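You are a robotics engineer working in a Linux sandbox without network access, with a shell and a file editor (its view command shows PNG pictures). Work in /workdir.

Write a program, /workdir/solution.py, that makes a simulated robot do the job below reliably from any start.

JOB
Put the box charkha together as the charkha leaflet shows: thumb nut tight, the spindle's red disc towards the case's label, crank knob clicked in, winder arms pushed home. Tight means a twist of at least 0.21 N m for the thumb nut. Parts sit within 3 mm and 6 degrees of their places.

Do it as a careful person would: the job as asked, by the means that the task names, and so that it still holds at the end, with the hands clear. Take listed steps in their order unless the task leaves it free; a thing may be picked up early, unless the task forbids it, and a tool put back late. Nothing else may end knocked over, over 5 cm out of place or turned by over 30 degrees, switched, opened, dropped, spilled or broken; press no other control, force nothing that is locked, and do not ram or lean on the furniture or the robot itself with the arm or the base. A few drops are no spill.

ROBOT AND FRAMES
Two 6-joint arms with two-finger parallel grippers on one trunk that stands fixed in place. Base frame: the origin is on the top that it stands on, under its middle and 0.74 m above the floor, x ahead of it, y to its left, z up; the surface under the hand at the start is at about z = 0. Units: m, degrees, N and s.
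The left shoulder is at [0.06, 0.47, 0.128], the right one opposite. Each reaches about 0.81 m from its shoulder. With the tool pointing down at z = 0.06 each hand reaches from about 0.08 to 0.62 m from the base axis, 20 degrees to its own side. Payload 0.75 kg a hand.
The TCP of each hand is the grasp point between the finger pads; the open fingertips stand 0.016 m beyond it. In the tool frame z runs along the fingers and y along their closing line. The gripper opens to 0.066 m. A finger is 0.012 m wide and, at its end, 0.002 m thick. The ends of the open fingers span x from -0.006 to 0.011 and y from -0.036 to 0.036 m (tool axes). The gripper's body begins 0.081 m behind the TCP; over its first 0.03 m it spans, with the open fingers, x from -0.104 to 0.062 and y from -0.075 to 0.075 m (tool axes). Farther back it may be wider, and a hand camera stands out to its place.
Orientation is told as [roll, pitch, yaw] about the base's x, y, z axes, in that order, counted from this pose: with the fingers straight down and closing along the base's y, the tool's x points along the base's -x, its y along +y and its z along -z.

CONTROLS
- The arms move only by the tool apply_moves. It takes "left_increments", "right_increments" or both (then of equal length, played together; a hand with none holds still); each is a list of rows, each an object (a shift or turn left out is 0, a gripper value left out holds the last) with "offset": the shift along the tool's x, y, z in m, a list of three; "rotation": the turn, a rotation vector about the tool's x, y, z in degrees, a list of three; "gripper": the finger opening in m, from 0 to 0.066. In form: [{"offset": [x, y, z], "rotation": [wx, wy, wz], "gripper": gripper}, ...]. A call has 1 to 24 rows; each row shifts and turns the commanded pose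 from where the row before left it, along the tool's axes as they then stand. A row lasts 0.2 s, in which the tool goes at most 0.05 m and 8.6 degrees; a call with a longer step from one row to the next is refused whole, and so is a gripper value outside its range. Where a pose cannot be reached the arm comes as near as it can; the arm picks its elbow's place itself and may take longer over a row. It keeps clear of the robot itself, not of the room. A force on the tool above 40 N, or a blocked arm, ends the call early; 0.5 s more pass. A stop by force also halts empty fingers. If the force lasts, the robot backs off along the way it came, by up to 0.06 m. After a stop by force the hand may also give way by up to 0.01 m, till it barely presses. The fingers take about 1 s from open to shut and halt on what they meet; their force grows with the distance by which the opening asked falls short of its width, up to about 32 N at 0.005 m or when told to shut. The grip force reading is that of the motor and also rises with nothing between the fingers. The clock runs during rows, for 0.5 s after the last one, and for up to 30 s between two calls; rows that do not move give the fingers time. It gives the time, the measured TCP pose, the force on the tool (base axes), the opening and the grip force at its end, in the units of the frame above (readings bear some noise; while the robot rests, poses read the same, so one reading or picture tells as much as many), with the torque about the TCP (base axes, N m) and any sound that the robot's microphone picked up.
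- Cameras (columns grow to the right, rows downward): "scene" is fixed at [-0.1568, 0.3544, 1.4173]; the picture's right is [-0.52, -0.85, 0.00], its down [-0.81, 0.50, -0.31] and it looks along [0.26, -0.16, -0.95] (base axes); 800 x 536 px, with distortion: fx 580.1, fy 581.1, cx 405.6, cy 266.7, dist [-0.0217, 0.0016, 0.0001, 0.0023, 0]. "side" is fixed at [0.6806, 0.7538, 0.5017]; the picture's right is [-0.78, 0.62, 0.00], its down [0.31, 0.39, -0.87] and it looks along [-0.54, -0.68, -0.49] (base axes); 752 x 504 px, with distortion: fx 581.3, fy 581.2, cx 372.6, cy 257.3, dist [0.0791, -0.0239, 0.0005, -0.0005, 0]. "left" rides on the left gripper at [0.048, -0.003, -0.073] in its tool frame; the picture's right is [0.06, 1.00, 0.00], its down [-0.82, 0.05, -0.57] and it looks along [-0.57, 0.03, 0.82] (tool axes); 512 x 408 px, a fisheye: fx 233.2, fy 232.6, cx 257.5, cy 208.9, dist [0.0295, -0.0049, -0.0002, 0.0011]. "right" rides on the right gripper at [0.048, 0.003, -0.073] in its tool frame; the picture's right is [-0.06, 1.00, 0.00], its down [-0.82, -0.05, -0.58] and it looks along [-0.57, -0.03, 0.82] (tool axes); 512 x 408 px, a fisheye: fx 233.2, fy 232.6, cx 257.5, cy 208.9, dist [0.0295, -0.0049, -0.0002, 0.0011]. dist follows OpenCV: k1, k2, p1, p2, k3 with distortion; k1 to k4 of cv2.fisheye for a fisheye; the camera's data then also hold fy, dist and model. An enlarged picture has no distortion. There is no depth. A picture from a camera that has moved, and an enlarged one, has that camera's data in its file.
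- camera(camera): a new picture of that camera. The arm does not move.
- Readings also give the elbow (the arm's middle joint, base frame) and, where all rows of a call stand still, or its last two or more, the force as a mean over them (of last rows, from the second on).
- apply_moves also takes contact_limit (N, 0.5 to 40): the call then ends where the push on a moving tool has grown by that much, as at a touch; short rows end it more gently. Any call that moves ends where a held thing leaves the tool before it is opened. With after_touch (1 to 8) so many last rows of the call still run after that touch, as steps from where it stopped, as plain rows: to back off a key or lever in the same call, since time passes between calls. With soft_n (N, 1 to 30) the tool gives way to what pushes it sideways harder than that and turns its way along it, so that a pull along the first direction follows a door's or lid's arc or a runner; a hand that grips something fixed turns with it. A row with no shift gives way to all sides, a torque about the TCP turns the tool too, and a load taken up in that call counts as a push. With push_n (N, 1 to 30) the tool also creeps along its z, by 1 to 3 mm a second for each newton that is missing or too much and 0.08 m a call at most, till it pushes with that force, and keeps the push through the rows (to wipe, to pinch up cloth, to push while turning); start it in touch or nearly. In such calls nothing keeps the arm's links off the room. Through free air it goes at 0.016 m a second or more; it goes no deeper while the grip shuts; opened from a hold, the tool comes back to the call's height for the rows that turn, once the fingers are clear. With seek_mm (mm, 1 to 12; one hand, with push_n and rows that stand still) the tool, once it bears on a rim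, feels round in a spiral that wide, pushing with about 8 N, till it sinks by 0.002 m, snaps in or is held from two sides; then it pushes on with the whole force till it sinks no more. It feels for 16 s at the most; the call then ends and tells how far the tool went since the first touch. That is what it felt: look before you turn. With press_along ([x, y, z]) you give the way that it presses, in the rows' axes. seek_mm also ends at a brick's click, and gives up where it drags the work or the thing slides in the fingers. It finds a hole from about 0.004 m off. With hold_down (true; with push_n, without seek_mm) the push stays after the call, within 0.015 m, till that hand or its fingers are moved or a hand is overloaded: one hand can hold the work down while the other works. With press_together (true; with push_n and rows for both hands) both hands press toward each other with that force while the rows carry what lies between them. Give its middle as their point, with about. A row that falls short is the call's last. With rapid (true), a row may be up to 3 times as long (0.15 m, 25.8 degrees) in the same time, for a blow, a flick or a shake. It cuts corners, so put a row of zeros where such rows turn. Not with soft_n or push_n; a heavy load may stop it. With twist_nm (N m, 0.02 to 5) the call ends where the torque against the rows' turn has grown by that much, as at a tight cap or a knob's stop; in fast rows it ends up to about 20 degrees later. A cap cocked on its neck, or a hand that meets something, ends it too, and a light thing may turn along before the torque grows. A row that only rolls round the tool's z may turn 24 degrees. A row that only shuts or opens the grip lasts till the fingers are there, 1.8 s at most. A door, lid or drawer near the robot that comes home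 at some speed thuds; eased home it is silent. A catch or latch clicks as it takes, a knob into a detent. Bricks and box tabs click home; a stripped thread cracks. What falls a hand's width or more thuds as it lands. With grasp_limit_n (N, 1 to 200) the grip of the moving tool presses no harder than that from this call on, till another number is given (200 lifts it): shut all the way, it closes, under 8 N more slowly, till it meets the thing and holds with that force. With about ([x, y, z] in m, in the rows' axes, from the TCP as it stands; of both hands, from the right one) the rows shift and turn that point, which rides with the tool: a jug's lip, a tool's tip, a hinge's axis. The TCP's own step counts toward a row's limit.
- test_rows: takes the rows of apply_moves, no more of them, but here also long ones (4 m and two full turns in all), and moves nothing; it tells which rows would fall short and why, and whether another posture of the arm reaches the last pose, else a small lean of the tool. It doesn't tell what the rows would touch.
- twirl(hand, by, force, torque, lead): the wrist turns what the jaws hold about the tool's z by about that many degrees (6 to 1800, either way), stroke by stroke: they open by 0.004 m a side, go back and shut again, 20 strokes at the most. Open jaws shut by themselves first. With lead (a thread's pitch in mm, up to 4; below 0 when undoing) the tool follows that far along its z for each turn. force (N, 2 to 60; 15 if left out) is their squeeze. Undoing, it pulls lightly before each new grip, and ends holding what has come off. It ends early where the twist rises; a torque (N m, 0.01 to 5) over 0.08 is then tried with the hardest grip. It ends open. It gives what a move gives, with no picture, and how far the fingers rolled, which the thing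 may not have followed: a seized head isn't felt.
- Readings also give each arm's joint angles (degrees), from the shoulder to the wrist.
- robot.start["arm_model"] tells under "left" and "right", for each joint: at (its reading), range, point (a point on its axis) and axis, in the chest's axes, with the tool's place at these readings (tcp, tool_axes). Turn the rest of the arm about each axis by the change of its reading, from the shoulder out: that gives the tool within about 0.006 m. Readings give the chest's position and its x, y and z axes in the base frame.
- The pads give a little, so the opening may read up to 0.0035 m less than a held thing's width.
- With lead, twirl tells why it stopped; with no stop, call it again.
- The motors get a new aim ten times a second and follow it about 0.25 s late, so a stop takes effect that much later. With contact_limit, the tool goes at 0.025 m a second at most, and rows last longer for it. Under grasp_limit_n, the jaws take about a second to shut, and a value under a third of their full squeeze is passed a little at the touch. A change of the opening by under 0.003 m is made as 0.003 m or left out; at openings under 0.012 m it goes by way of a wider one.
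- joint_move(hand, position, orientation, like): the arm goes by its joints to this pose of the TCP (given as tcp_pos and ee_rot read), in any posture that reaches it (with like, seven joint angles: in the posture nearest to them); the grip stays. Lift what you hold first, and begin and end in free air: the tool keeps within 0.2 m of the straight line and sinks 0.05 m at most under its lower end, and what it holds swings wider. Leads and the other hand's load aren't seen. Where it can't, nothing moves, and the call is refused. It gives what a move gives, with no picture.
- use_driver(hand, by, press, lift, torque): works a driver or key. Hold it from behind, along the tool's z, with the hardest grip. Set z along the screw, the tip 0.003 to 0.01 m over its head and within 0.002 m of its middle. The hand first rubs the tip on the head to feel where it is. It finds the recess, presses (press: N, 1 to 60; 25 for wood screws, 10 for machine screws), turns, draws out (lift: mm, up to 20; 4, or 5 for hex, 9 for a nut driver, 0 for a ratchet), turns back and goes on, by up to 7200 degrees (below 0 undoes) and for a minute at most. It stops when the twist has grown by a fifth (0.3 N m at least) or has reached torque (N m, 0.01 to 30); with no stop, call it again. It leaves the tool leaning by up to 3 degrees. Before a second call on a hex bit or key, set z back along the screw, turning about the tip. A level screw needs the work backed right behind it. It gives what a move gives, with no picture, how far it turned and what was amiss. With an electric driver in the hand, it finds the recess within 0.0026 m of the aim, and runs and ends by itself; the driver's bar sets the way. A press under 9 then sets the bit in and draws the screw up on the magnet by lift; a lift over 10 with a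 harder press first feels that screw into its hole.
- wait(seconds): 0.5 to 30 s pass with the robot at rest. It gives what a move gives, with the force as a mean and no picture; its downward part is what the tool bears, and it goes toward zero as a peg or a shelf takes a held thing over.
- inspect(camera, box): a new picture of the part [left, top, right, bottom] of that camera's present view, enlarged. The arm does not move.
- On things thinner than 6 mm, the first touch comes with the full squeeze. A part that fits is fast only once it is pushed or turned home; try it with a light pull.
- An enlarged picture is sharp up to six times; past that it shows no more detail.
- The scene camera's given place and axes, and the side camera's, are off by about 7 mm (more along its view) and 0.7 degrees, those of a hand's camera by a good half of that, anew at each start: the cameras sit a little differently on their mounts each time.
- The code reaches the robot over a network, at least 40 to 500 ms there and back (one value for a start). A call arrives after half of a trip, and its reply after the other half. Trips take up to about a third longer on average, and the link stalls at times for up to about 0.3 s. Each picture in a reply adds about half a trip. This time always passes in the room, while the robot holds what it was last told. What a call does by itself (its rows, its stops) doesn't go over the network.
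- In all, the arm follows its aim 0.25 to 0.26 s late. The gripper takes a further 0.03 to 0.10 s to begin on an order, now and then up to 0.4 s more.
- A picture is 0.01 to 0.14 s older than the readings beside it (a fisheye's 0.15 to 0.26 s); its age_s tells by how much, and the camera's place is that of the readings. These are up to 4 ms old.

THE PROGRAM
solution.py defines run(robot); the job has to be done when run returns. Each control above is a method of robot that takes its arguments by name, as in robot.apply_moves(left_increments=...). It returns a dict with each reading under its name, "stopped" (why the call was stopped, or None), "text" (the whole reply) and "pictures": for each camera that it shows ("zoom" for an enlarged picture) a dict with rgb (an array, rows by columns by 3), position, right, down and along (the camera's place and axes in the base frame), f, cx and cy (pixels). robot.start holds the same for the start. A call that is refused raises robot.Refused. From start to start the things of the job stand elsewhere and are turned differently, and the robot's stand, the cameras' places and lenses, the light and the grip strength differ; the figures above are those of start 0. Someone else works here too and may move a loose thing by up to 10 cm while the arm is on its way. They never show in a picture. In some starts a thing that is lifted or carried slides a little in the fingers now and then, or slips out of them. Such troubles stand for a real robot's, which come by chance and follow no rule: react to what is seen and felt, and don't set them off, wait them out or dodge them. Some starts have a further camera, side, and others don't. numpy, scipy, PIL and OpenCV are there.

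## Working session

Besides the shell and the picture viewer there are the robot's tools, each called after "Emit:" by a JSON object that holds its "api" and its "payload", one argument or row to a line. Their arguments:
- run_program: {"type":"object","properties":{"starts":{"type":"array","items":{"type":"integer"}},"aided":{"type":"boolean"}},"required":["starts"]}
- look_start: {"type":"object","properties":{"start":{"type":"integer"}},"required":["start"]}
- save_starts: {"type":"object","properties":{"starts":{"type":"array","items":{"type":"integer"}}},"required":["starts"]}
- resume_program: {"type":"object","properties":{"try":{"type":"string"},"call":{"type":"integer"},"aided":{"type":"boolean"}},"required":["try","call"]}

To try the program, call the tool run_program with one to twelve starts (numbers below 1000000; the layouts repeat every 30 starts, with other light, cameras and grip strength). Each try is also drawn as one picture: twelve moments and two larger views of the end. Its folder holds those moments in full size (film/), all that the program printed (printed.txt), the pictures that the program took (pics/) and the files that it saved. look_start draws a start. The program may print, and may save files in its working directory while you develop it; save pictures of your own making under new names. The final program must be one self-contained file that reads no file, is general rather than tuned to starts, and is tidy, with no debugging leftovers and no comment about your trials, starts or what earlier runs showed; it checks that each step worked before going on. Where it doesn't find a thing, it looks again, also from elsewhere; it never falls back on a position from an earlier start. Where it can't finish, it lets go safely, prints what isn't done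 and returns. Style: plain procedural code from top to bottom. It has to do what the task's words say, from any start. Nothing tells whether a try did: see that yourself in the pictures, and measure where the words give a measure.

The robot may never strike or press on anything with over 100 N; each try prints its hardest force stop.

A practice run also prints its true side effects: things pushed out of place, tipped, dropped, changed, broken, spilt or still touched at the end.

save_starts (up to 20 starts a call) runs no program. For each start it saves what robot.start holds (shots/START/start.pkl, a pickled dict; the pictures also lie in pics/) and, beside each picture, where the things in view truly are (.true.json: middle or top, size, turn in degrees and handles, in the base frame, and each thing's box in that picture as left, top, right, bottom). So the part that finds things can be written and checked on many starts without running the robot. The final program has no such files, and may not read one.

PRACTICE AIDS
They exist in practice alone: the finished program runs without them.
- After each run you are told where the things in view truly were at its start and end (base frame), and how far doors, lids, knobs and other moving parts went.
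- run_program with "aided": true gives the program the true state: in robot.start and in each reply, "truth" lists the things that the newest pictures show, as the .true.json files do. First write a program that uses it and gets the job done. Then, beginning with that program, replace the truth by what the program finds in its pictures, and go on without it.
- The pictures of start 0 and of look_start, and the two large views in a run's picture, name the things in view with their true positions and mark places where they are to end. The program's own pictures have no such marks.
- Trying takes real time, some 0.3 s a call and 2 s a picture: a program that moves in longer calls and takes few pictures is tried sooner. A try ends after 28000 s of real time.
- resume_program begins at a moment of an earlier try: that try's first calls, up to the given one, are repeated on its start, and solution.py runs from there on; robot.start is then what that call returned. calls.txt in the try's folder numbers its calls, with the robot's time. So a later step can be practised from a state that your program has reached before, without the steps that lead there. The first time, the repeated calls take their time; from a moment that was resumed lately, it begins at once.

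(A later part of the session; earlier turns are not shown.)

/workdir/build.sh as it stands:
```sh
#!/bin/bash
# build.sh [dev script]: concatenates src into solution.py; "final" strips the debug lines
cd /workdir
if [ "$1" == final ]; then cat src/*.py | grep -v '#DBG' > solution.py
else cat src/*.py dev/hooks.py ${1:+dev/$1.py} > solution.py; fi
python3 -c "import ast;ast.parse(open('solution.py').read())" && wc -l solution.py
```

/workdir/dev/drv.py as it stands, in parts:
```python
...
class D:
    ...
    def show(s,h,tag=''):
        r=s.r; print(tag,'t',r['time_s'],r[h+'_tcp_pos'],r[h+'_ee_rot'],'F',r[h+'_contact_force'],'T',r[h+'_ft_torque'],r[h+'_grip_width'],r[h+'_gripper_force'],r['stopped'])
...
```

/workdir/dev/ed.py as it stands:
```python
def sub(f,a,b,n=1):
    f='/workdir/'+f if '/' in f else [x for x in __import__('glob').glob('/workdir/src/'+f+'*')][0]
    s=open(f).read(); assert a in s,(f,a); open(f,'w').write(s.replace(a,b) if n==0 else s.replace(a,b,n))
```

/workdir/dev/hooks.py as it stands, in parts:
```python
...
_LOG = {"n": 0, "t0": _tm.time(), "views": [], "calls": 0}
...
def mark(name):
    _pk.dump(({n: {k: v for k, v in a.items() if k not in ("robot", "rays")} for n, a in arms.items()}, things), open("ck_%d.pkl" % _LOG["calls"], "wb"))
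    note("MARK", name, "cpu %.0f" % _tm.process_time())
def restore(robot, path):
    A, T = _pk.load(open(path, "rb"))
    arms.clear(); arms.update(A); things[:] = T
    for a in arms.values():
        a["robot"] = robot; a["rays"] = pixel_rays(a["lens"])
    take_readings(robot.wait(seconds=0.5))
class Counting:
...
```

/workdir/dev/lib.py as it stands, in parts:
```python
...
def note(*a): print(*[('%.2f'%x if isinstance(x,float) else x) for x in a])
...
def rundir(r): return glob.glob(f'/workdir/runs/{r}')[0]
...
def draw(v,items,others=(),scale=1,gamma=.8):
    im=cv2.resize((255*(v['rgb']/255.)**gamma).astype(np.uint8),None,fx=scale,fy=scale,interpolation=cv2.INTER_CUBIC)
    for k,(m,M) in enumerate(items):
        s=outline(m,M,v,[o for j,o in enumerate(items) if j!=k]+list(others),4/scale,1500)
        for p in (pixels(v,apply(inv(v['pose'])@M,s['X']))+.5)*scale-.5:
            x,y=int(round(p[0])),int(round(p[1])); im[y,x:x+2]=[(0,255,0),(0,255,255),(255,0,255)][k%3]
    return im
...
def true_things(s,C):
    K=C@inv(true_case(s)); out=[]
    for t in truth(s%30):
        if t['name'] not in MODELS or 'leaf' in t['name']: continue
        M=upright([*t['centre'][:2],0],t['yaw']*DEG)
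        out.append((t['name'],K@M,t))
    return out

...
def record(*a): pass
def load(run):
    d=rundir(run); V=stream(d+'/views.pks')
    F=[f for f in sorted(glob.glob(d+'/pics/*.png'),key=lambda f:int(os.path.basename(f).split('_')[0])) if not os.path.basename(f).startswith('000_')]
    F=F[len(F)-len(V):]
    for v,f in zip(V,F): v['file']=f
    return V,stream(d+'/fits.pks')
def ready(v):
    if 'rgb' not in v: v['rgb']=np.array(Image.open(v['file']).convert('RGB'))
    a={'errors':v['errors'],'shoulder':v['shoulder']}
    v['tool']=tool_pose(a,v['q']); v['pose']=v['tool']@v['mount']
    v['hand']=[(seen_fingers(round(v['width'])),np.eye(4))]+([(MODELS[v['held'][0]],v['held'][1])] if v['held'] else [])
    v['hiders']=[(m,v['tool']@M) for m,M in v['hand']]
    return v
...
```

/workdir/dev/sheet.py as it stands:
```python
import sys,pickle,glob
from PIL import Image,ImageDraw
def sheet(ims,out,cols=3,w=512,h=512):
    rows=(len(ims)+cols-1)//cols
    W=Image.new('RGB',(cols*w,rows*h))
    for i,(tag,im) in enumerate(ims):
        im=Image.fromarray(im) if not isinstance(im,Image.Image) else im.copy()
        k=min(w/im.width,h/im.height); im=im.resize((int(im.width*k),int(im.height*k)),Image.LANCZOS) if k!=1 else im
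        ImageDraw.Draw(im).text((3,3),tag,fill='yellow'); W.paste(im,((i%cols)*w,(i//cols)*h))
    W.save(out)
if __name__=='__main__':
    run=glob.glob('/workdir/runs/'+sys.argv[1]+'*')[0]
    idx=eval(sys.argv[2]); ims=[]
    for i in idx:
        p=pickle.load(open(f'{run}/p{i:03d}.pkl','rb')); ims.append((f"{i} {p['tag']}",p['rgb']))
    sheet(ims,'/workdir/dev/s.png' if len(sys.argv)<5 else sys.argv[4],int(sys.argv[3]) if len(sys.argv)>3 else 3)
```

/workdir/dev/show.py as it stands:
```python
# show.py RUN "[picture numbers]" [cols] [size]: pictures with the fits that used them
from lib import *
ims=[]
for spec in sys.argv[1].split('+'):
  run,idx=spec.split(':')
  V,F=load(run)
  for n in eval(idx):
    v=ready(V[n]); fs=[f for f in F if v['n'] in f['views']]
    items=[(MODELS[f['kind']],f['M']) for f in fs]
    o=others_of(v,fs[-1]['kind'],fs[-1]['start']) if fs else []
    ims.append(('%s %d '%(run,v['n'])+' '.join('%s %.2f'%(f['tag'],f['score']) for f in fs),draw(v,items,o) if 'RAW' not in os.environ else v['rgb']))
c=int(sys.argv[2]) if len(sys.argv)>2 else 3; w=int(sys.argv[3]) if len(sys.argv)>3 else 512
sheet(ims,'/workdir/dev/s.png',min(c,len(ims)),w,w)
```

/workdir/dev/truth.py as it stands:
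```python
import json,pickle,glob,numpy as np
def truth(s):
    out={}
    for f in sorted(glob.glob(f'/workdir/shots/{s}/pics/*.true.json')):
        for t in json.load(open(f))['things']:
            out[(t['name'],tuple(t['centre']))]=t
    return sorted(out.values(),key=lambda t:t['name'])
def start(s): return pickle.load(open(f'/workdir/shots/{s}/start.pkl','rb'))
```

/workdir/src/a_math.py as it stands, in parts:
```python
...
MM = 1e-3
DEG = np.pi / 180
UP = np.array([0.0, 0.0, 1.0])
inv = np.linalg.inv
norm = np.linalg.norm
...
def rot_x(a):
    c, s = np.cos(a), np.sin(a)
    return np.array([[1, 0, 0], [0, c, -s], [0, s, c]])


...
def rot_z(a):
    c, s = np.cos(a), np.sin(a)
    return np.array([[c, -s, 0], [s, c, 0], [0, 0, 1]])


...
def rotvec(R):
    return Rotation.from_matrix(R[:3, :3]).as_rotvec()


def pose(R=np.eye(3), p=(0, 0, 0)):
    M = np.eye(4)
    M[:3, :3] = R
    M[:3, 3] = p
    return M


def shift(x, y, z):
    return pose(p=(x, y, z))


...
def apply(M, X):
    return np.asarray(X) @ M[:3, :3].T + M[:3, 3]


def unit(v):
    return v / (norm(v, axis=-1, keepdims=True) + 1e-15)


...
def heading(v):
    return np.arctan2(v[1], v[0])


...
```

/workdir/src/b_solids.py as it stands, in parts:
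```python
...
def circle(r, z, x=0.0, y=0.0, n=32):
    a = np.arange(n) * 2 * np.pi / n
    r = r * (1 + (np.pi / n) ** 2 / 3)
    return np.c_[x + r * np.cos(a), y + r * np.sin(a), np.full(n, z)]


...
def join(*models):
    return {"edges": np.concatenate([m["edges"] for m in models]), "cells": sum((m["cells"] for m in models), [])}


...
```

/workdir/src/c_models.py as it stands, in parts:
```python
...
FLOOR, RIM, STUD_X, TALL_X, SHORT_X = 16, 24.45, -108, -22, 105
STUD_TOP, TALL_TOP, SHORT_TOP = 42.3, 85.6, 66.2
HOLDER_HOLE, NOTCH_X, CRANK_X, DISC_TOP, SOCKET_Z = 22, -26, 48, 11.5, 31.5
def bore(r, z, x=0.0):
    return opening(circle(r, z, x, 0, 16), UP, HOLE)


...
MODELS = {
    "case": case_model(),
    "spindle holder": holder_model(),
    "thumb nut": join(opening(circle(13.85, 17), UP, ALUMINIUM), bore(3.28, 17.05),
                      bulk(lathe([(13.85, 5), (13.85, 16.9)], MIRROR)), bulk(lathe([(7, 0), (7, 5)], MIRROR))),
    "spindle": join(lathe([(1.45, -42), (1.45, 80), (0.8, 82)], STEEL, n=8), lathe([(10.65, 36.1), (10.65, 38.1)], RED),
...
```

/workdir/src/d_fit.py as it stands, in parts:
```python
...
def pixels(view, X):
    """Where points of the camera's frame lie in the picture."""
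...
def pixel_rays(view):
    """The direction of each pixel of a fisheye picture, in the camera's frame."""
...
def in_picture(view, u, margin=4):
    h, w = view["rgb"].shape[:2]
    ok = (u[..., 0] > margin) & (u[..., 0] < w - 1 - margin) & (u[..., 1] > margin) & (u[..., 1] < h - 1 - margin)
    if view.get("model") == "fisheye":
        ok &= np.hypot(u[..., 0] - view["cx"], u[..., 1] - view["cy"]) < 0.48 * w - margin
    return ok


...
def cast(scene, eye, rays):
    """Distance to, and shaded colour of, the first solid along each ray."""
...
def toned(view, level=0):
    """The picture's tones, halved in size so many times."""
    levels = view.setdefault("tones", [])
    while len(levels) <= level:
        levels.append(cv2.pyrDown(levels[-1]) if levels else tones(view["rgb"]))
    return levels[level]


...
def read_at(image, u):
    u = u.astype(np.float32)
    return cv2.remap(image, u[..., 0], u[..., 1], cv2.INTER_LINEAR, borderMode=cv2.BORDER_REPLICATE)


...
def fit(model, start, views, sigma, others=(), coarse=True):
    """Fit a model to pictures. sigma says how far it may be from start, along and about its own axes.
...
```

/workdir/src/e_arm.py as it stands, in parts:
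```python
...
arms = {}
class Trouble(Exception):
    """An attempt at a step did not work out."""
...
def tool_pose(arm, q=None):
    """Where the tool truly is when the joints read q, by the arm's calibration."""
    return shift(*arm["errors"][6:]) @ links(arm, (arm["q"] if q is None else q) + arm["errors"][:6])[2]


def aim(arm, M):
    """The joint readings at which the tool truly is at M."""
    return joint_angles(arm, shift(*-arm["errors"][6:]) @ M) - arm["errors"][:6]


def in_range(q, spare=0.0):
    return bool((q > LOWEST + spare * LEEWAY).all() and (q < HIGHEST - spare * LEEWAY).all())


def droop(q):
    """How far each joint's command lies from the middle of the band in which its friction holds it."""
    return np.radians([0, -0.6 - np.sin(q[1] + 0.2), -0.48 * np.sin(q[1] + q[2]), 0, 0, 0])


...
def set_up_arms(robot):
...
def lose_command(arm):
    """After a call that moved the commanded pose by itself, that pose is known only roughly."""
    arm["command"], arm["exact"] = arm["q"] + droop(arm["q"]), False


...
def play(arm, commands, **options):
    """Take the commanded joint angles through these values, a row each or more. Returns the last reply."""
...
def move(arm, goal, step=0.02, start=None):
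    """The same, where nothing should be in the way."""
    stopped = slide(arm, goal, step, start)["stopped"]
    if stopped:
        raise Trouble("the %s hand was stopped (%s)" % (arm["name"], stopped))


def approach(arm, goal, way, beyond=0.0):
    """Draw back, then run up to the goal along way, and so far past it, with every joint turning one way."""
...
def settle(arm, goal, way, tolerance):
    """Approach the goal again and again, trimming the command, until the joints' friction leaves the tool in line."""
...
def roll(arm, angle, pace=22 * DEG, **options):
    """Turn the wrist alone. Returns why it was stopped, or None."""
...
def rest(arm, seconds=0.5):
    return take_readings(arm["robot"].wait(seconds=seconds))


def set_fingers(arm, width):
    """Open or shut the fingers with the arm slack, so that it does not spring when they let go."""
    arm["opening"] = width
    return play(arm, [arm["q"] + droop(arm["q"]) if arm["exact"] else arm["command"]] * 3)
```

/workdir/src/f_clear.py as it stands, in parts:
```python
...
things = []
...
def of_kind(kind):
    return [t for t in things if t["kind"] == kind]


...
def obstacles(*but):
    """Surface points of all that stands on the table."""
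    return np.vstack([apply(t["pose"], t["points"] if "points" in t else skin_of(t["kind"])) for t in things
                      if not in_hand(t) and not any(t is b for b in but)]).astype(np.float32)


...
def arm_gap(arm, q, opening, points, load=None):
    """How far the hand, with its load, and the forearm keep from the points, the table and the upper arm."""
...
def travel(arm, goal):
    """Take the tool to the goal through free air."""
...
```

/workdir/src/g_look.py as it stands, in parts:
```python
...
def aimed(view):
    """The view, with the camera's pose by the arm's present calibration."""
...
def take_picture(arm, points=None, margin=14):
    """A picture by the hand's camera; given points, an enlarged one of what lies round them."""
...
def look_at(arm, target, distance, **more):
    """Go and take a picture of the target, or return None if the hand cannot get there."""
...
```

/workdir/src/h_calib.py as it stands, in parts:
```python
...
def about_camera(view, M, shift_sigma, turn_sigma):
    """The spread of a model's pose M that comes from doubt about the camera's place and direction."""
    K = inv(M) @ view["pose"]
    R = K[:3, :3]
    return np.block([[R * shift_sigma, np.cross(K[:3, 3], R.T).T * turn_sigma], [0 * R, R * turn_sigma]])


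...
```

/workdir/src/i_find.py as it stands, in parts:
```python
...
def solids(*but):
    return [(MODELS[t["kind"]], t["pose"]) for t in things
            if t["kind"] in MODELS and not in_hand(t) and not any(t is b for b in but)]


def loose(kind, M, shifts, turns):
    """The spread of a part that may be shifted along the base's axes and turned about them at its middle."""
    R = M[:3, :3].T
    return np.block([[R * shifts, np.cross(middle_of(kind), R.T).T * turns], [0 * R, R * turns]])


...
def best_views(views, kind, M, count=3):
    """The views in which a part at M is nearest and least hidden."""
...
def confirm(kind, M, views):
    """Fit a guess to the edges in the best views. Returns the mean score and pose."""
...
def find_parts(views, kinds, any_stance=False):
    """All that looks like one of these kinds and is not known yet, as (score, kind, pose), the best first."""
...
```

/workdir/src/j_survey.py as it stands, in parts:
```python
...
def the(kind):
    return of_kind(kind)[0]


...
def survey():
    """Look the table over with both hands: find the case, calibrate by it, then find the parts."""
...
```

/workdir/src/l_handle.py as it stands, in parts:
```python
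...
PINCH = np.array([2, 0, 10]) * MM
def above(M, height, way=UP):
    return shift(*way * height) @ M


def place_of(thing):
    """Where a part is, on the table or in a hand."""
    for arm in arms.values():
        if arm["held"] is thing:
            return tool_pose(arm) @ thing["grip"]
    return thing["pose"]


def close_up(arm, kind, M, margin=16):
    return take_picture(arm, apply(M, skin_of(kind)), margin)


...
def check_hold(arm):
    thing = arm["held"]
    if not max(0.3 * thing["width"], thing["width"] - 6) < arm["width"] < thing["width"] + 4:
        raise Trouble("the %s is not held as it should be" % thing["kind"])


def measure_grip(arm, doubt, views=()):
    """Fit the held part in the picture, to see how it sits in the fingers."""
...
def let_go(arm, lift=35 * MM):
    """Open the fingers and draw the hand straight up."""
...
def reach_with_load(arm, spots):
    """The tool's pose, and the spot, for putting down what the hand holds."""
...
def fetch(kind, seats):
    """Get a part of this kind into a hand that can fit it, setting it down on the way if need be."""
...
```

```bash
cd /workdir
cat > src/m_fitting.py <<'EOF'


# ---------------------------------------------------------------- fitting a part to its seat

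def seat(base, R, p, stroke, way=UP, tip=(0, 0, 0), **more):
    """A spot given in mm in the frame of the thing that takes the part; tip is where the part meets it first."""
    return on_base({"base": base, "local": pose(R, np.multiply(p, MM)), "way": np.array(way, float), "stroke": stroke * MM,
                    "tip": np.multiply(tip, MM), **more})


def on_base(s):
    """The seat, where its base is now believed to be."""
    M = s["base"]["pose"]
    return dict(s, pose=M @ s["local"], out=M[:3, :3] @ s["way"])


def mouth_of(s):
    return apply(s["pose"], s["tip"]) + s["out"] * s["stroke"]


def in_sight(scene, eye, points):
    to = np.reshape(points, (-1, 3)) - eye
    return cast(scene, eye, unit(to))[0] > norm(to, axis=1) - 4 * MM


def move_assembly(change):
    """The case has shifted, and all that is fitted with it."""
    for thing in things:
        if thing["fitted"] or thing["kind"] == "case":
            thing["pose"] = change @ thing["pose"]


def find_hole(wheel, view):
    """Turn the large wheel's pose to the dark spot of its crank hole. Returns whether that is to be seen."""
    angles = np.arange(0, 360, 0.4) * DEG
    middles = np.c_[np.cos(angles), np.sin(angles), 0 * angles] * CRANK_X + UP * DISC_TOP
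    points = apply(wheel["pose"], (middles[:, None] + np.vstack([circle(r, 0, n=12) for r in (2.1, 4.2)])) * MM)
    u = pixels(view, apply(inv(view["pose"]), points))
    bright = read_at(cv2.GaussianBlur(toned(view)[..., 0], (0, 0), 1), u)
    seen = in_sight([*solids(), *view["hiders"]], view["pose"][:3, 3], points[:, 12::3]).reshape(-1, 4).all(1)
    contrast = (np.percentile(bright[:, 12:], 20, axis=1) - bright[:, :12].mean(1)) * (seen & in_picture(view, u).all(1))
    k = contrast.argmax()
    note("  hole", float(contrast[k]), angles[k] / DEG, seen.mean())  #DBG
    if contrast[k] < 0.7:
        return False
    near = np.arange(k - 8, k + 9)
    angle = np.average(near, weights=np.maximum(contrast[near % len(angles)] - 0.5 * contrast[k], 0)) * angles[1]
    wheel["pose"] = wheel["pose"] @ pose(rot_z(angle))
    return True


def measure_case(views, doubt):
    case = the("case")
    M = case["pose"]
    for k in (doubt, doubt / 3) if doubt > 1 else (doubt,):
        spread = about_camera(views[0], M, 1.5 * MM * k, 0.3 * DEG * k)
        M, score, _ = fit(MODELS["case"], M, views, spread, solids(case))
    note("  case", score, (apply(M @ inv(case["pose"]), views[0]["tool"][:3, 3]) - views[0]["tool"][:3, 3]) / MM, rotvec(M @ inv(case["pose"])) / DEG)  #DBG
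    record("case", "case", case["pose"], M, score, views, spread)  #DBG
    if score < 0.45:
        raise Trouble("the case is not seen clearly")
    move_assembly(M @ inv(case["pose"]))


def measure_part(thing, views, shifts, turns):
    """Fit a part of the assembly in the pictures. Returns how well it fits."""
    kind, start = thing["kind"], thing["pose"]
    spread = loose(kind, start, np.multiply(shifts, MM), np.multiply(turns, DEG))
    M, score, _ = fit(MODELS[kind], start, views, spread, solids(thing))
    note("  part", kind, score, (M - start)[:3, 3] / MM, rotvec(M @ inv(start)) / DEG)  #DBG
    record("part", kind, start, M, score, views, spread)  #DBG
    if score > 0.35:
        thing["pose"] = M
    return score


def measure_base(arm, s, wide, doubt):
    """Where the thing that takes the part is, as this hand sees it just now."""
    base, mouth = s["base"], mouth_of(s)
    if base["kind"] == "case":
        near = in_sight(wide["hiders"], wide["pose"][:3, 3], mouth - 10 * MM * UP)[0]
        measure_case([wide, take_picture(arm, mouth[None])] if near else [wide], doubt)
        return
    measure_case([wide], doubt)
    zoom = close_up(arm, base["kind"], base["pose"])
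    if measure_part(base, [wide, zoom], (0.7, 0.7, 0.5), (0.4, 0.4, 2 * doubt)) < 0.35:
        raise Trouble("the %s is not seen clearly" % base["kind"])
    if base["kind"] == "large wheel" and in_sight(wide["hiders"], wide["pose"][:3, 3], mouth)[0]:
        find_hole(base, take_picture(arm, mouth[None]))


def peek(arm, M, s):
    """A pose over the seat from which the camera sees past the held part to the seat's mouth, if one is near."""
    hover = above(above(M, s["stroke"] + 15 * MM, s["out"]), 18 * MM)
    thing, aside = arm["held"], unit(-(hover[:3, :3] @ (arm["mount"][:3, 3] - PINCH)) * (1, 1, 0))
    round_mouth = mouth_of(s) + circle(5, 0, n=6) * MM
    for way in (0, 10, 20, 30):
        T = above(hover, way * MM, aside)
        if in_sight([(MODELS[thing["kind"]], T @ thing["grip"])], (T @ arm["mount"])[:3, 3], round_mouth).all() and in_range(
                aim(arm, T), 0.5) and arm_gap(arm, aim(arm, T), arm["width"], obstacles(), thing) > 5 * MM:
            return T
    return hover


def line_up(arm, seats):
    """Bring the held part before its seat, in line with it. Returns the tool's pose at the seat, and the seat."""
    thing = arm["held"]
    M, s = reach_with_load(arm, seats)
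    s["local"] = inv(s["base"]["pose"]) @ s["pose"]
    travel(arm, peek(arm, M, s))
    for doubt in (3, 0.5, 0.5, 0.5):
        rest(arm)
        check_hold(arm)
        wide = take_picture(arm)
        if measure_grip(arm, min(doubt, 1.5), [wide]) < 0.3:
            raise Trouble("the %s is not seen clearly in the fingers" % thing["kind"])
        wide["hiders"][1] = MODELS[thing["kind"]], place_of(thing)
        measure_base(arm, s, wide, doubt)
        s = on_base(s)
        M, before = s["pose"] @ inv(thing["grip"]), M
        change = (M - before)[:3, 3]
        note("  change", change / MM, rotvec(inv(before) @ M) / DEG)  #DBG
        if doubt < 1 and norm(change - s["out"] * (change @ s["out"])) < 0.8 * MM:
            break
        if doubt > 1:
            move(arm, above(M, s["stroke"] + 15 * MM, s["out"]))
        settle(arm, above(M, s["stroke"] + 5 * MM, s["out"]), -s["out"], 0.8 * MM)
    return M, s


def short_of(arm, M, s):
    return (tool_pose(arm) - M)[:3, 3] @ s["out"]


def slip_on(arm, M, s):
    """Run the part a little way onto its seat in one even move. Returns whether it went in."""
    start, depth = above(M, s["stroke"] + 5 * MM, s["out"]), 7 * MM
    approach(arm, start, -s["out"], beyond=5 * MM + depth)
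    note("  slip on", (s["stroke"] - short_of(arm, M, s)) / MM, (tool_pose(arm) - M)[:3, 3] / MM, arm["force"])  #DBG
    return s["stroke"] - short_of(arm, M, s) > 3.5 * MM


def slide_home(arm, M, s, extra=3 * MM):
    """Lead the part on to its seat, with a light push at the end. Returns how far it stays short."""
    move(arm, above(M, -extra, s["out"]), 4 * MM, above(M, short_of(arm, M, s), s["out"]))
    note("  home", short_of(arm, M, s) / MM, (tool_pose(arm) - M)[:3, 3] / MM, arm["force"])  #DBG
    return short_of(arm, M, s)


def lower_home(arm, M, s):
    if slide_home(arm, M, s) > 3 * MM:
        raise Trouble("the %s does not go down to its seat" % arm["held"]["kind"])


def screw_home(arm, M, s):
    """Run the nut down its thread with long strokes of the wrist, then tighten it."""
    slide_home(arm, M, s, -2 * MM)
    start, free = tool_pose(arm), []
    for _ in range(14):
        if roll(arm, 160 * DEG - arm["command"][5], 14 * DEG, twist_nm=0.12):
            break
        free.append(arm["torque"][2])
        set_fingers(arm, 36)
        roll(arm, -320 * DEG)
        set_fingers(arm, 0)
        check_hold(arm)
    else:
        raise Trouble("the thumb nut does not come tight")
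    note("  run down", len(free), np.array(free), short_of(arm, M, s) / MM, (tool_pose(arm) - start)[:3, 3] / MM)  #DBG
    if arm["q"][5] > 90 * DEG:
        set_fingers(arm, 36)
        roll(arm, -150 * DEG)
        set_fingers(arm, 0)
    twists = [0.0]
    while min(twists[-2:]) < NUT_TWIST:
        if len(twists) > 24:
            raise Trouble("the thumb nut takes only %.2f N m" % twists[-1])
        roll(arm, 3 * DEG)
        twists.append(arm["torque"][2] - np.median(free or 0.08))
    note("  twists", np.array(twists))  #DBG
    move_assembly(shift(*(tool_pose(arm) - start)[:2, 3], 0))


def push(arm, way, force, seconds=3.0):
    """Press along a way in the base frame. Returns whether a click was heard."""
    reply = play(arm, [arm["command"]] * int(seconds / 0.2), push_n=force, press_along=(way @ tool_pose(arm)[:3, :3]).tolist())
    note("  push", force, reply["stopped"], arm["force"], [t for t in reply["text"].split("\n") if not t.startswith(("left_", "right_", "chest", "time"))])  #DBG
    return "click" in reply["text"]


def push_home(arm, M, s):
    slide_home(arm, M, s)
    mark("before push")  #DBG
    for force in (5, 10, 15, 20, 25):
        clicked = push(arm, -s["out"], force)
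        note("  pushed", short_of(arm, M, s) / MM, (tool_pose(arm) - M)[:3, 3] / MM)  #DBG
        if clicked or short_of(arm, M, s) < -3 * MM:
            break


def check_seated(arm, thing, s):
    """Look at a part that was let go, and count it as fitted if it sits where it should."""
    rest(arm)
    wide = take_picture(arm)
    thing["pose"] = on_base(s)["pose"]
    thing["fitted"] = True
    measure_case([wide], 2)
    along = 0.7 + 1.5 * np.abs(s["out"])
    spin = 3 if thing["kind"] == "winder hub" else 0.7
    score = measure_part(thing, [wide, close_up(arm, thing["kind"], thing["pose"])], along, (0.7, 0.7, spin))
    off = inv(on_base(s)["pose"]) @ thing["pose"]
    note("SEATED", thing["kind"], score, off[:3, 3] / MM, rotvec(off) / DEG)  #DBG
    thing["seat"] = s
EOF
cat > src/n_steps.py <<'EOF'


# ---------------------------------------------------------------- the steps of the leaflet

NUT_TWIST = 0.34
STRAIGHT = np.eye(3)


def seats_for(kind):
    """Where the leaflet has the parts of a kind."""
    case = the("case")
    if kind == "spindle holder":
        return [seat(case, STRAIGHT, (STUD_X - HOLDER_HOLE, 0, FLOOR), STUD_TOP - FLOOR, tip=(HOLDER_HOLE, 0, 0))]
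    if kind == "thumb nut":
        return [seat(case, STRAIGHT, (STUD_X, 0, FLOOR + 12), STUD_TOP - FLOOR - 12)]
    if kind == "spindle":
        return [seat(the("spindle holder"), rot_x(np.pi / 2), (NOTCH_X, 0, 35.3), 17)]
    if kind == "brass bush":
        return [seat(case, STRAIGHT, (x, 0, FLOOR), top - FLOOR) for x, top in ((TALL_X, TALL_TOP), (SHORT_X, SHORT_TOP))]
    if kind == "small wheel":
        return [seat(case, STRAIGHT, (TALL_X, 0, FLOOR + 12), TALL_TOP - FLOOR - 12)]
    if kind == "large wheel":
        return [seat(case, rot_z(-45 * DEG), (SHORT_X, 0, FLOOR + 12), SHORT_TOP - FLOOR - 12)]
    if kind == "crank knob":
        return [seat(the("large wheel"), STRAIGHT, (CRANK_X, 0, DISC_TOP - 10), 10)]
    if kind == "winder hub":
        return [seat(case, STRAIGHT, (TALL_X, 0, FLOOR + 52), TALL_TOP - FLOOR - 52)]
    return [seat(the("winder hub"), R, R @ (51, 0, SOCKET_Z - 6), 18, R[:, 0], (-44, 0, 6))
            for R in (rot_z(k * np.pi / 2) for k in range(4))]


def free_seats(kind):
    taken = [t["seat"]["local"][:3, 3] for t in of_kind(kind) if t["fitted"]]
    return [s for s in seats_for(kind) if all(norm(s["local"][:3, 3] - p) > 0.02 for p in taken)]


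def look_for_hole():
    wheel = the("large wheel")
    middle = wheel["pose"][:3, 3]
    for arm in sorted(arms.values(), key=lambda arm: norm(arm["shoulder"] - middle)):
        for distance in (0.2, 0.26):
            if look_at(arm, middle, distance):
                rest(arm)
                view = close_up(arm, "large wheel", wheel["pose"])
                if measure_part(wheel, [view], (3, 3, 1), (0.3, 0.3, 0.1)) > 0.35 and find_hole(wheel, view):
                    return
    raise Trouble("the large wheel's hole is not to be seen")


def fit_one(kind):
    if kind in ("large wheel", "crank knob"):
        look_for_hole()
    arm = fetch(kind, free_seats(kind))
    mark("fetched " + kind)  #DBG
    thing = arm["held"]
    for attempt in range(4):
        M, s = line_up(arm, free_seats(kind))
        if slip_on(arm, M, s):
            break
        move(arm, above(M, s["stroke"] + 15 * MM, s["out"]))
    else:
        raise Trouble("the %s does not go on" % kind)
    {"thumb nut": screw_home, "crank knob": push_home, "winder arm": push_home}.get(kind, lower_home)(arm, M, s)
    let_go(arm)
    check_seated(arm, thing, s)
    mark("fitted " + kind)  #DBG


ORDER = ["spindle holder", "thumb nut", "spindle", "brass bush", "small wheel", "large wheel", "crank knob",
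         "winder hub", "winder arm"]
EOF
cd dev; python3 - <<'EOF'
from ed import sub
sub('c_','''MODELS["wheel with hole"] = join(MODELS["large wheel"], bore(3, DISC_TOP, CRANK_X))
''','')
sub('e_','''def lose_command(arm):
    """After a call that moved the commanded pose by itself, that pose is known only roughly."""
    arm["command"], arm["exact"] = arm["q"] + droop(arm["q"]), False
''','''def lose_command(arm):
    """After a stop the commanded pose is the measured one, but only roughly so."""
    arm["command"], arm["exact"] = arm["q"], False
''')
sub('n_','''(SHORT_X, 0, FLOOR + 12), SHORT_TOP - FLOOR - 12)]''','''(SHORT_X, 0, FLOOR + 12), SHORT_TOP - FLOOR - 12, keep_turn=3)]''')
sub('k_','s.get("keep turn", 0)','s.get("keep_turn", 0)')
EOF
cat > x_a.py <<'EOF'
RESUME = None
def run(robot):
    robot = Counting(robot)
    if RESUME:
        _LOG["calls"] = RESUME[1]; restore(robot, "/workdir/runs/%s/ck_%d.pkl" % RESUME)
    else:
        set_up_arms(robot); survey(); mark("surveyed")
    try:
        for kind in ORDER:
            while free_seats(kind):
                fit_one(kind)
                if kind == "winder arm": return
    except Trouble as e:
        note("TROUBLE", e)
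EOF
cd ..; ./build.sh x_a
```

```text
1934 solution.py
```

Emit:
{"api": "run_program", "payload": {
  "starts": [28,21,14]
}}

```text
start 28: the program ran to its end; ended at 334 s after 182 calls; force stops 0; side effects: bc nut is still touched; picture: runs/019_start28/film.png
truly, at the start (base frame, m): brass bush middle [0.503, 0.185, 0.006], turned 113.0 degrees; brass bush middle [0.351, -0.228, 0.006], turned -39.0 degrees; large wheel middle [0.235, -0.269, 0.016], turned -67.0 degrees; small wheel middle [0.495, -0.327, 0.02], turned -177.0 degrees; spindle holder middle [0.46, 0.27, 0.023], turned -136.0 degrees; spindle middle [0.427, 0.068, 0.021], turned 173.0 degrees; winder hub middle [0.346, 0.346, 0.021], turned -98.0 degrees; winder arm middle [0.197, 0.329, 0.02], turned 77.0 degrees; winder arm middle [0.437, 0.395, 0.02], turned -17.0 degrees; winder arm middle [0.501, 0.099, 0.02], turned -56.0 degrees; winder arm middle [0.178, 0.187, 0.02], turned -113.0 degrees; crank knob middle [0.477, -0.141, 0.009], turned -111.0 degrees; thumb nut middle [0.453, -0.237, 0.009], turned 80.0 degrees; charkha case middle [0.3, 0.03, 0.043], turned -90.0 degrees; knob block middle [0.476, -0.097, 0.01], turned -103.0 degrees; spindle rest middle [0.425, 0.048, 0.013], turned -97.0 degrees
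truly, at the end (base frame, m): brass bush middle [0.503, 0.185, 0.006], turned 113.0 degrees; brass bush middle [0.351, -0.228, 0.006], turned -39.0 degrees; large wheel middle [0.235, -0.269, 0.016], turned -67.0 degrees; small wheel middle [0.495, -0.327, 0.02], turned -177.0 degrees; spindle holder middle [0.296, 0.169, 0.04], turned -89.0 degrees; spindle middle [0.427, 0.068, 0.021], turned 173.0 degrees; winder hub middle [0.346, 0.346, 0.021], turned -98.0 degrees; winder arm middle [0.197, 0.329, 0.02], turned 77.0 degrees; winder arm middle [0.437, 0.395, 0.02], turned -17.0 degrees; winder arm middle [0.501, 0.099, 0.02], turned -56.0 degrees; winder arm middle [0.178, 0.187, 0.02], turned -113.0 degrees; crank knob middle [0.477, -0.141, 0.009], turned -111.0 degrees; thumb nut middle [0.296, 0.148, 0.037], turned 117.0 degrees; charkha case middle [0.297, 0.04, 0.043], turned -90.0 degrees; spindle rest middle [0.425, 0.048, 0.013], turned -97.0 degrees; dobby lag middle [0.335, -0.422, 0.009], turned 0.0 degrees

start 21: the program crashed; ended at 291 s after 168 calls; force stops 0; side effects: none; picture: runs/019_start21/film.png
truly, at the start (base frame, m): brass bush middle [0.493, 0.015, 0.006], turned 41.0 degrees; brass bush middle [0.487, 0.065, 0.006], turned 120.0 degrees; large wheel middle [0.249, -0.222, 0.016], turned 169.0 degrees; small wheel middle [0.498, -0.268, 0.02], turned 69.0 degrees; spindle holder middle [0.438, 0.286, 0.023], turned 176.0 degrees; spindle middle [0.458, 0.156, 0.021], turned 171.0 degrees; winder hub middle [0.403, 0.456, 0.021], turned -176.0 degrees; winder arm middle [0.346, 0.361, 0.02], turned -84.0 degrees; winder arm middle [0.164, 0.292, 0.02], turned 179.0 degrees; winder arm middle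 [0.575, 0.407, 0.02], turned -66.0 degrees; winder arm middle [0.208, 0.411, 0.02], turned 90.0 degrees; crank knob middle [0.441, -0.043, 0.009], turned 112.0 degrees; thumb nut middle [0.429, -0.112, 0.009], turned -156.0 degrees; knob block middle [0.49, -0.045, 0.01], turned -90.0 degrees; charkha case middle [0.3, 0.08, 0.043], turned -90.0 degrees; spindle rest middle [0.455, 0.136, 0.013], turned -99.0 degrees
truly, at the end (base frame, m): brass bush middle [0.493, 0.015, 0.006], turned 41.0 degrees; brass bush middle [0.487, 0.065, 0.006], turned 120.0 degrees; large wheel middle [0.249, -0.222, 0.016], turned 169.0 degrees; small wheel middle [0.498, -0.268, 0.02], turned 69.0 degrees; spindle holder middle [0.301, 0.211, 0.04], turned -90.0 degrees; spindle middle [0.458, 0.156, 0.021], turned 171.0 degrees; winder hub middle [0.403, 0.456, 0.021], turned -176.0 degrees; winder arm middle [0.346, 0.361, 0.02], turned -84.0 degrees; winder arm middle [0.164, 0.292, 0.02], turned 179.0 degrees; winder arm middle [0.575, 0.407, 0.02], turned -66.0 degrees; winder arm middle [0.208, 0.411, 0.02], turned 90.0 degrees; crank knob middle [0.441, -0.043, 0.009], turned 112.0 degrees; thumb nut middle [0.301, 0.189, 0.037], turned -145.0 degrees; charkha case middle [0.301, 0.081, 0.043], turned -90.0 degrees; spindle rest middle [0.455, 0.136, 0.013], turned -99.0 degrees; dobby lag middle [0.335, -0.428, 0.009], turned 0.0 degrees
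Traceback (most recent call last):
  File "solution.py", line 1931, in run
    fit_one(kind)
    ~~~~~~~^^^^^^
  File "solution.py", line 1862, in fit_one
    arm = fetch(kind, free_seats(kind))
  File "solution.py", line 1590, in fetch
    thing = min((t for t in of_kind(kind) if not t["fitted"]), key=lambda t: len(t.get("failed", ())))
ValueError: min() iterable argument is empty

start 14: the program crashed; ended at 321 s after 173 calls; force stops 0; side effects: none; picture: runs/019_start14/film.png
truly, at the start (base frame, m): brass bush middle [0.158, 0.079, 0.006], turned 163.0 degrees; brass bush middle [0.243, -0.192, 0.006], turned -85.0 degrees; large wheel middle [0.108, -0.241, 0.016], turned -138.0 degrees; small wheel middle [0.451, -0.205, 0.02], turned -8.0 degrees; spindle holder middle [0.469, 0.229, 0.023], turned 97.0 degrees; spindle middle [0.429, 0.033, 0.021], turned 168.0 degrees; winder hub middle [0.497, 0.374, 0.021], turned -169.0 degrees; winder arm middle [0.234, 0.354, 0.02], turned -140.0 degrees; winder arm middle [0.345, 0.478, 0.02], turned -178.0 degrees; winder arm middle [0.303, 0.347, 0.02], turned 101.0 degrees; winder arm middle [0.381, 0.357, 0.02], turned -151.0 degrees; crank knob middle [0.191, -0.078, 0.009], turned 8.0 degrees; thumb nut middle [0.167, 0.003, 0.009], turned 130.0 degrees; spindle rest middle [0.425, 0.013, 0.013], turned -102.0 degrees; charkha case middle [0.3, 0.08, 0.043], turned -90.0 degrees; knob block middle [0.49, -0.045, 0.01], turned -90.0 degrees
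truly, at the end (base frame, m): brass bush middle [0.158, 0.079, 0.006], turned 163.0 degrees; brass bush middle [0.243, -0.192, 0.006], turned -85.0 degrees; large wheel middle [0.108, -0.241, 0.016], turned -138.0 degrees; small wheel middle [0.451, -0.205, 0.02], turned -8.0 degrees; spindle holder middle [0.299, 0.225, 0.04], turned -91.0 degrees; spindle middle [0.429, 0.033, 0.021], turned 168.0 degrees; winder hub middle [0.497, 0.374, 0.021], turned -169.0 degrees; winder arm middle [0.234, 0.354, 0.02], turned -140.0 degrees; winder arm middle [0.345, 0.478, 0.02], turned -178.0 degrees; winder arm middle [0.303, 0.347, 0.02], turned 101.0 degrees; winder arm middle [0.381, 0.357, 0.02], turned -151.0 degrees; crank knob middle [0.191, -0.078, 0.009], turned 8.0 degrees; thumb nut middle [0.299, 0.203, 0.037], turned 79.0 degrees; charkha case middle [0.298, 0.095, 0.043], turned -90.0 degrees; spindle rest middle [0.425, 0.013, 0.013], turned -102.0 degrees; dobby lag middle [0.335, -0.484, 0.009], turned 0.0 degrees
Traceback (most recent call last):
  File "solution.py", line 1931, in run
    fit_one(kind)
    ~~~~~~~^^^^^^
  File "solution.py", line 1862, in fit_one
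    arm = fetch(kind, free_seats(kind))
  File "solution.py", line 1590, in fetch
    thing = min((t for t in of_kind(kind) if not t["fitted"]), key=lambda t: len(t.get("failed", ())))
ValueError: min() iterable argument is empty
```

```bash
cd /workdir; for d in runs/019*; do echo $d; grep -E "TROUBLE|SEATED|slip on|home|push|twists|run down|hole|cut" $d/log.txt | cut -c1-200; tail -2 $d/log.txt | cut -c1-200; done
```

```text
runs/019_start14
[p34 258s c80]   slip on 6.63 [-0.08 -0.91 19.68] [-0.1 -0.2  1.3]
[p34 262s c81]   home 0.16 [-0.31 -0.87  0.16] [-2.5  1.6 11.5]
[p36 274s c86] SEATED spindle holder 0.55 [ 0.9  -0.13  0.11] [-0.09  0.2  -0.29]
[p47 416s c128]   slip on 6.41 [0.4  0.09 7.89] [0.8 0.4 0.6]
[p47 420s c129]   home 4.99 [0.27 0.25 4.99] [-0.9  2.4 11.7]
[p47 579s c158]   run down 7 [0.1  0.05 0.07 0.08 0.07 0.07 0.05] 8.62 [ 0.46 15.58  3.66]
[p47 594s c167]   twists [0.   0.18 0.19 0.11 0.16 0.2  0.23 0.28 0.36 0.42]
[p49 607s c173] SEATED thumb nut 0.58 [-0.07  0.78 -0.19] [-0.13  0.01  0.06]
[p49 607s c173] SEATED thumb nut 0.58 [-0.07  0.78 -0.19] [-0.13  0.01  0.06]
[p49 607s c173] MARK fitted thumb nut cpu 25
runs/019_start21
[p35 242s c81]   slip on 7.17 [-0.05 -0.17 19.13] [-0.6 -0.8 -0.5]
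[p35 246s c82]   home 0.53 [0.25 0.24 0.53] [-1.9  2.7 10.2]
[p37 257s c87] SEATED spindle holder 0.60 [0.25 0.01 0.48] [ 0.01  0.06 -0.03]
[p48 393s c127]   slip on 7.87 [ 0.18 -0.1   6.43] [-0.1 -0.7  0.3]
[p48 396s c128]   home 4.73 [ 0.17 -0.22  4.73] [-1.7  1.6 12.7]
[p48 555s c157]   run down 7 [0.02 0.09 0.04 0.05 0.05 0.08 0.08] 4.98 [-0.45  1.94  0.25]
[p48 565s c162]   twists [0.   0.11 0.24 0.3  0.36 0.35]
[p50 576s c168] SEATED thumb nut 0.67 [ 0.46 -0.1   0.19] [0.04 0.17 0.02]
[p50 576s c168] SEATED thumb nut 0.67 [ 0.46 -0.1   0.19] [0.04 0.17 0.02]
[p50 576s c168] MARK fitted thumb nut cpu 26
runs/019_start28
[p34 260s c81]   slip on 6.09 [-0.01 -0.63 20.21] [ 0.  -0.5  0.3]
[p34 264s c82]   home 0.04 [ 0.04 -0.6   0.05] [-0.8  2.   8.4]
[p36 276s c87] SEATED spindle holder 0.55 [ 0.86  0.12 -0.05] [-0.07  0.18  0.18]
[p47 424s c128]   slip on 7.56 [-0.1   0.27  6.74] [-1.3  0.6  6.6]
[p47 428s c129]   home 6.29 [-0.    0.17  6.29] [-2.8  3.7 13.7]
[p47 586s c158]   run down 7 [0.07 0.06 0.08 0.07 0.11 0.11 0.04] 8.68 [-0.98  9.79  2.42]
[p47 640s c182] TROUBLE the thumb nut takes only 0.31 N m
[p47 586s c158]   run down 7 [0.07 0.06 0.08 0.07 0.11 0.11 0.04] 8.68 [-0.98  9.79  2.42]
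[p47 640s c182] TROUBLE the thumb nut takes only 0.31 N m
```

```bash
cd /workdir; grep -A6 -E "^## 1(5[89]|[678][0-9]) " runs/019_start28/replies.txt | grep -E "left_ft_torque" | sed 's/.*, //' | tr -d ']' | tr '\n' ' '; echo; grep -E "left_joint" runs/019_start28/replies.txt | tail -25 | sed 's/.*, //' | tr -d ']' | tr '\n' ' '; echo; for s in 28 21 14; do grep found runs/019_start$s/log.txt | sed 's/.*found //; s/\[.*//' | tr '\n' ','; echo; done; cd dev; cat > t.py <<'EOF'
from lib import *
def survey_state(run):
    V,F=load(run); d=rundir(run); ck=sorted(glob.glob(d+'/ck_*.pkl'),key=lambda f:int(f.split('_')[-1][:-4]))[0]
    A,T=pickle.load(open(ck,'rb')); arms.clear(); arms.update(A); things[:]=T
    for a in arms.values(): a['rays']=pixel_rays(a['lens'])
    n=int(ck.split('_')[-1][:-4]); W=[]
    for v in V:
        if v['call']<=n and v.get('model')=='fisheye' and v['width']>60: W.append(aimed(ready(v)))
    return W
if __name__=='__main__':
  ims=[]
  for s in (21,14):
    W=survey_state(f'019_start{s}'); print([t['kind'] for t in things if 'spindle' in t['kind'] or 'block' in t['kind']])
    things[:]=[t for t in things if t['kind'] not in('spindle','spindle rest')]
    for f in find_parts(W,['spindle on rest','spindle rest','spindle']): print(f[0],f[1],f[2][:3,3],heading(f[2][:,0])/DEG)
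    M=[x for x in true_things(s,the('case')['pose']) if x[0]=='spindle rest'][0][1]
    print(confirm('spindle on rest',M,W)[0],confirm('spindle rest',M,W)[0],confirm('spindle on rest',M@pose(rot_z(np.pi)),W)[0])
    for v in best_views(W,'spindle on rest',M):
        u=(pixels(v,apply(inv(v['pose']),M[:3,3]))*4).astype(int); ims.append((str(s),draw(v,[(MODELS['spindle on rest'],M)],scale=4)[max(0,u[1]-200):u[1]+200,max(0,u[0]-200):u[0]+200]))
  sheet(ims,'s.png',3,400,400)
EOF
python3 t.py; cp t.py t_surv.py
```

```text
-0.32 0.19 0.3 0.37 0.31 0.29 0.27 0.23 0.2 0.18 0.1 0.14 0.25 0.33 0.31 0.29 0.28 0.24 0.18 0.18 0.15 0.04 0.21 0.28 0.38 
67.8 66.6 63.9 61.1 57.9 54.9 51.8 48.7 45.5 42.3 39.6 36.4 33.9 31.0 27.9 24.7 21.7 18.8 15.5 12.3 9.4 6.4 3.3 0.7 -2.1 
thumb nut 1.00 ,winder hub 0.99 ,large wheel 0.95 ,small wheel 0.91 ,brass bush 0.87 ,spindle rest 0.84 ,knob block 0.80 ,winder arm 0.78 ,spindle holder 0.75 ,winder arm 0.70 ,crank knob 0.70 ,winder arm 0.69 ,winder arm 0.67 ,brass bush 0.61 ,
thumb nut 0.98 ,knob block 0.91 ,winder hub 0.90 ,large wheel 0.81 ,brass bush 0.80 ,winder arm 0.77 ,small wheel 0.77 ,spindle rest 0.77 ,winder arm 0.76 ,spindle holder 0.75 ,winder arm 0.73 ,winder arm 0.72 ,crank knob 0.68 ,brass bush 0.64 ,
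thumb nut 1.00 ,knob block 0.99 ,winder hub 0.91 ,large wheel 0.88 ,spindle rest 0.81 ,brass bush 0.81 ,small wheel 0.81 ,brass bush 0.79 ,winder arm 0.73 ,winder arm 0.72 ,spindle holder 0.72 ,winder arm 0.71 ,crank knob 0.70 ,winder arm 0.67 ,
['knob block', 'spindle rest', 'spindle holder']
0.7660090854708832 spindle rest [0.45 0.13 0.  ] -99.69716054669969
0.6205835152471058 0.8040774996430421 0.7749529246704382
['knob block', 'spindle rest', 'spindle holder']
0.8083798962876201 spindle rest [ 0.42  0.02 -0.  ] -101.66329970124514
0.4895982664090635 spindle rest [ 0.26 -0.37  0.  ] 0.3653696512238656
0.47197284634970477 spindle rest [ 0.26 -0.43 -0.  ] -0.09215889814517308
0.41749867634328813 spindle rest [ 0.42 -0.43 -0.  ] -0.23418736047058805
0.6193482132650668 0.8343001044908048 0.7817062851856144
```

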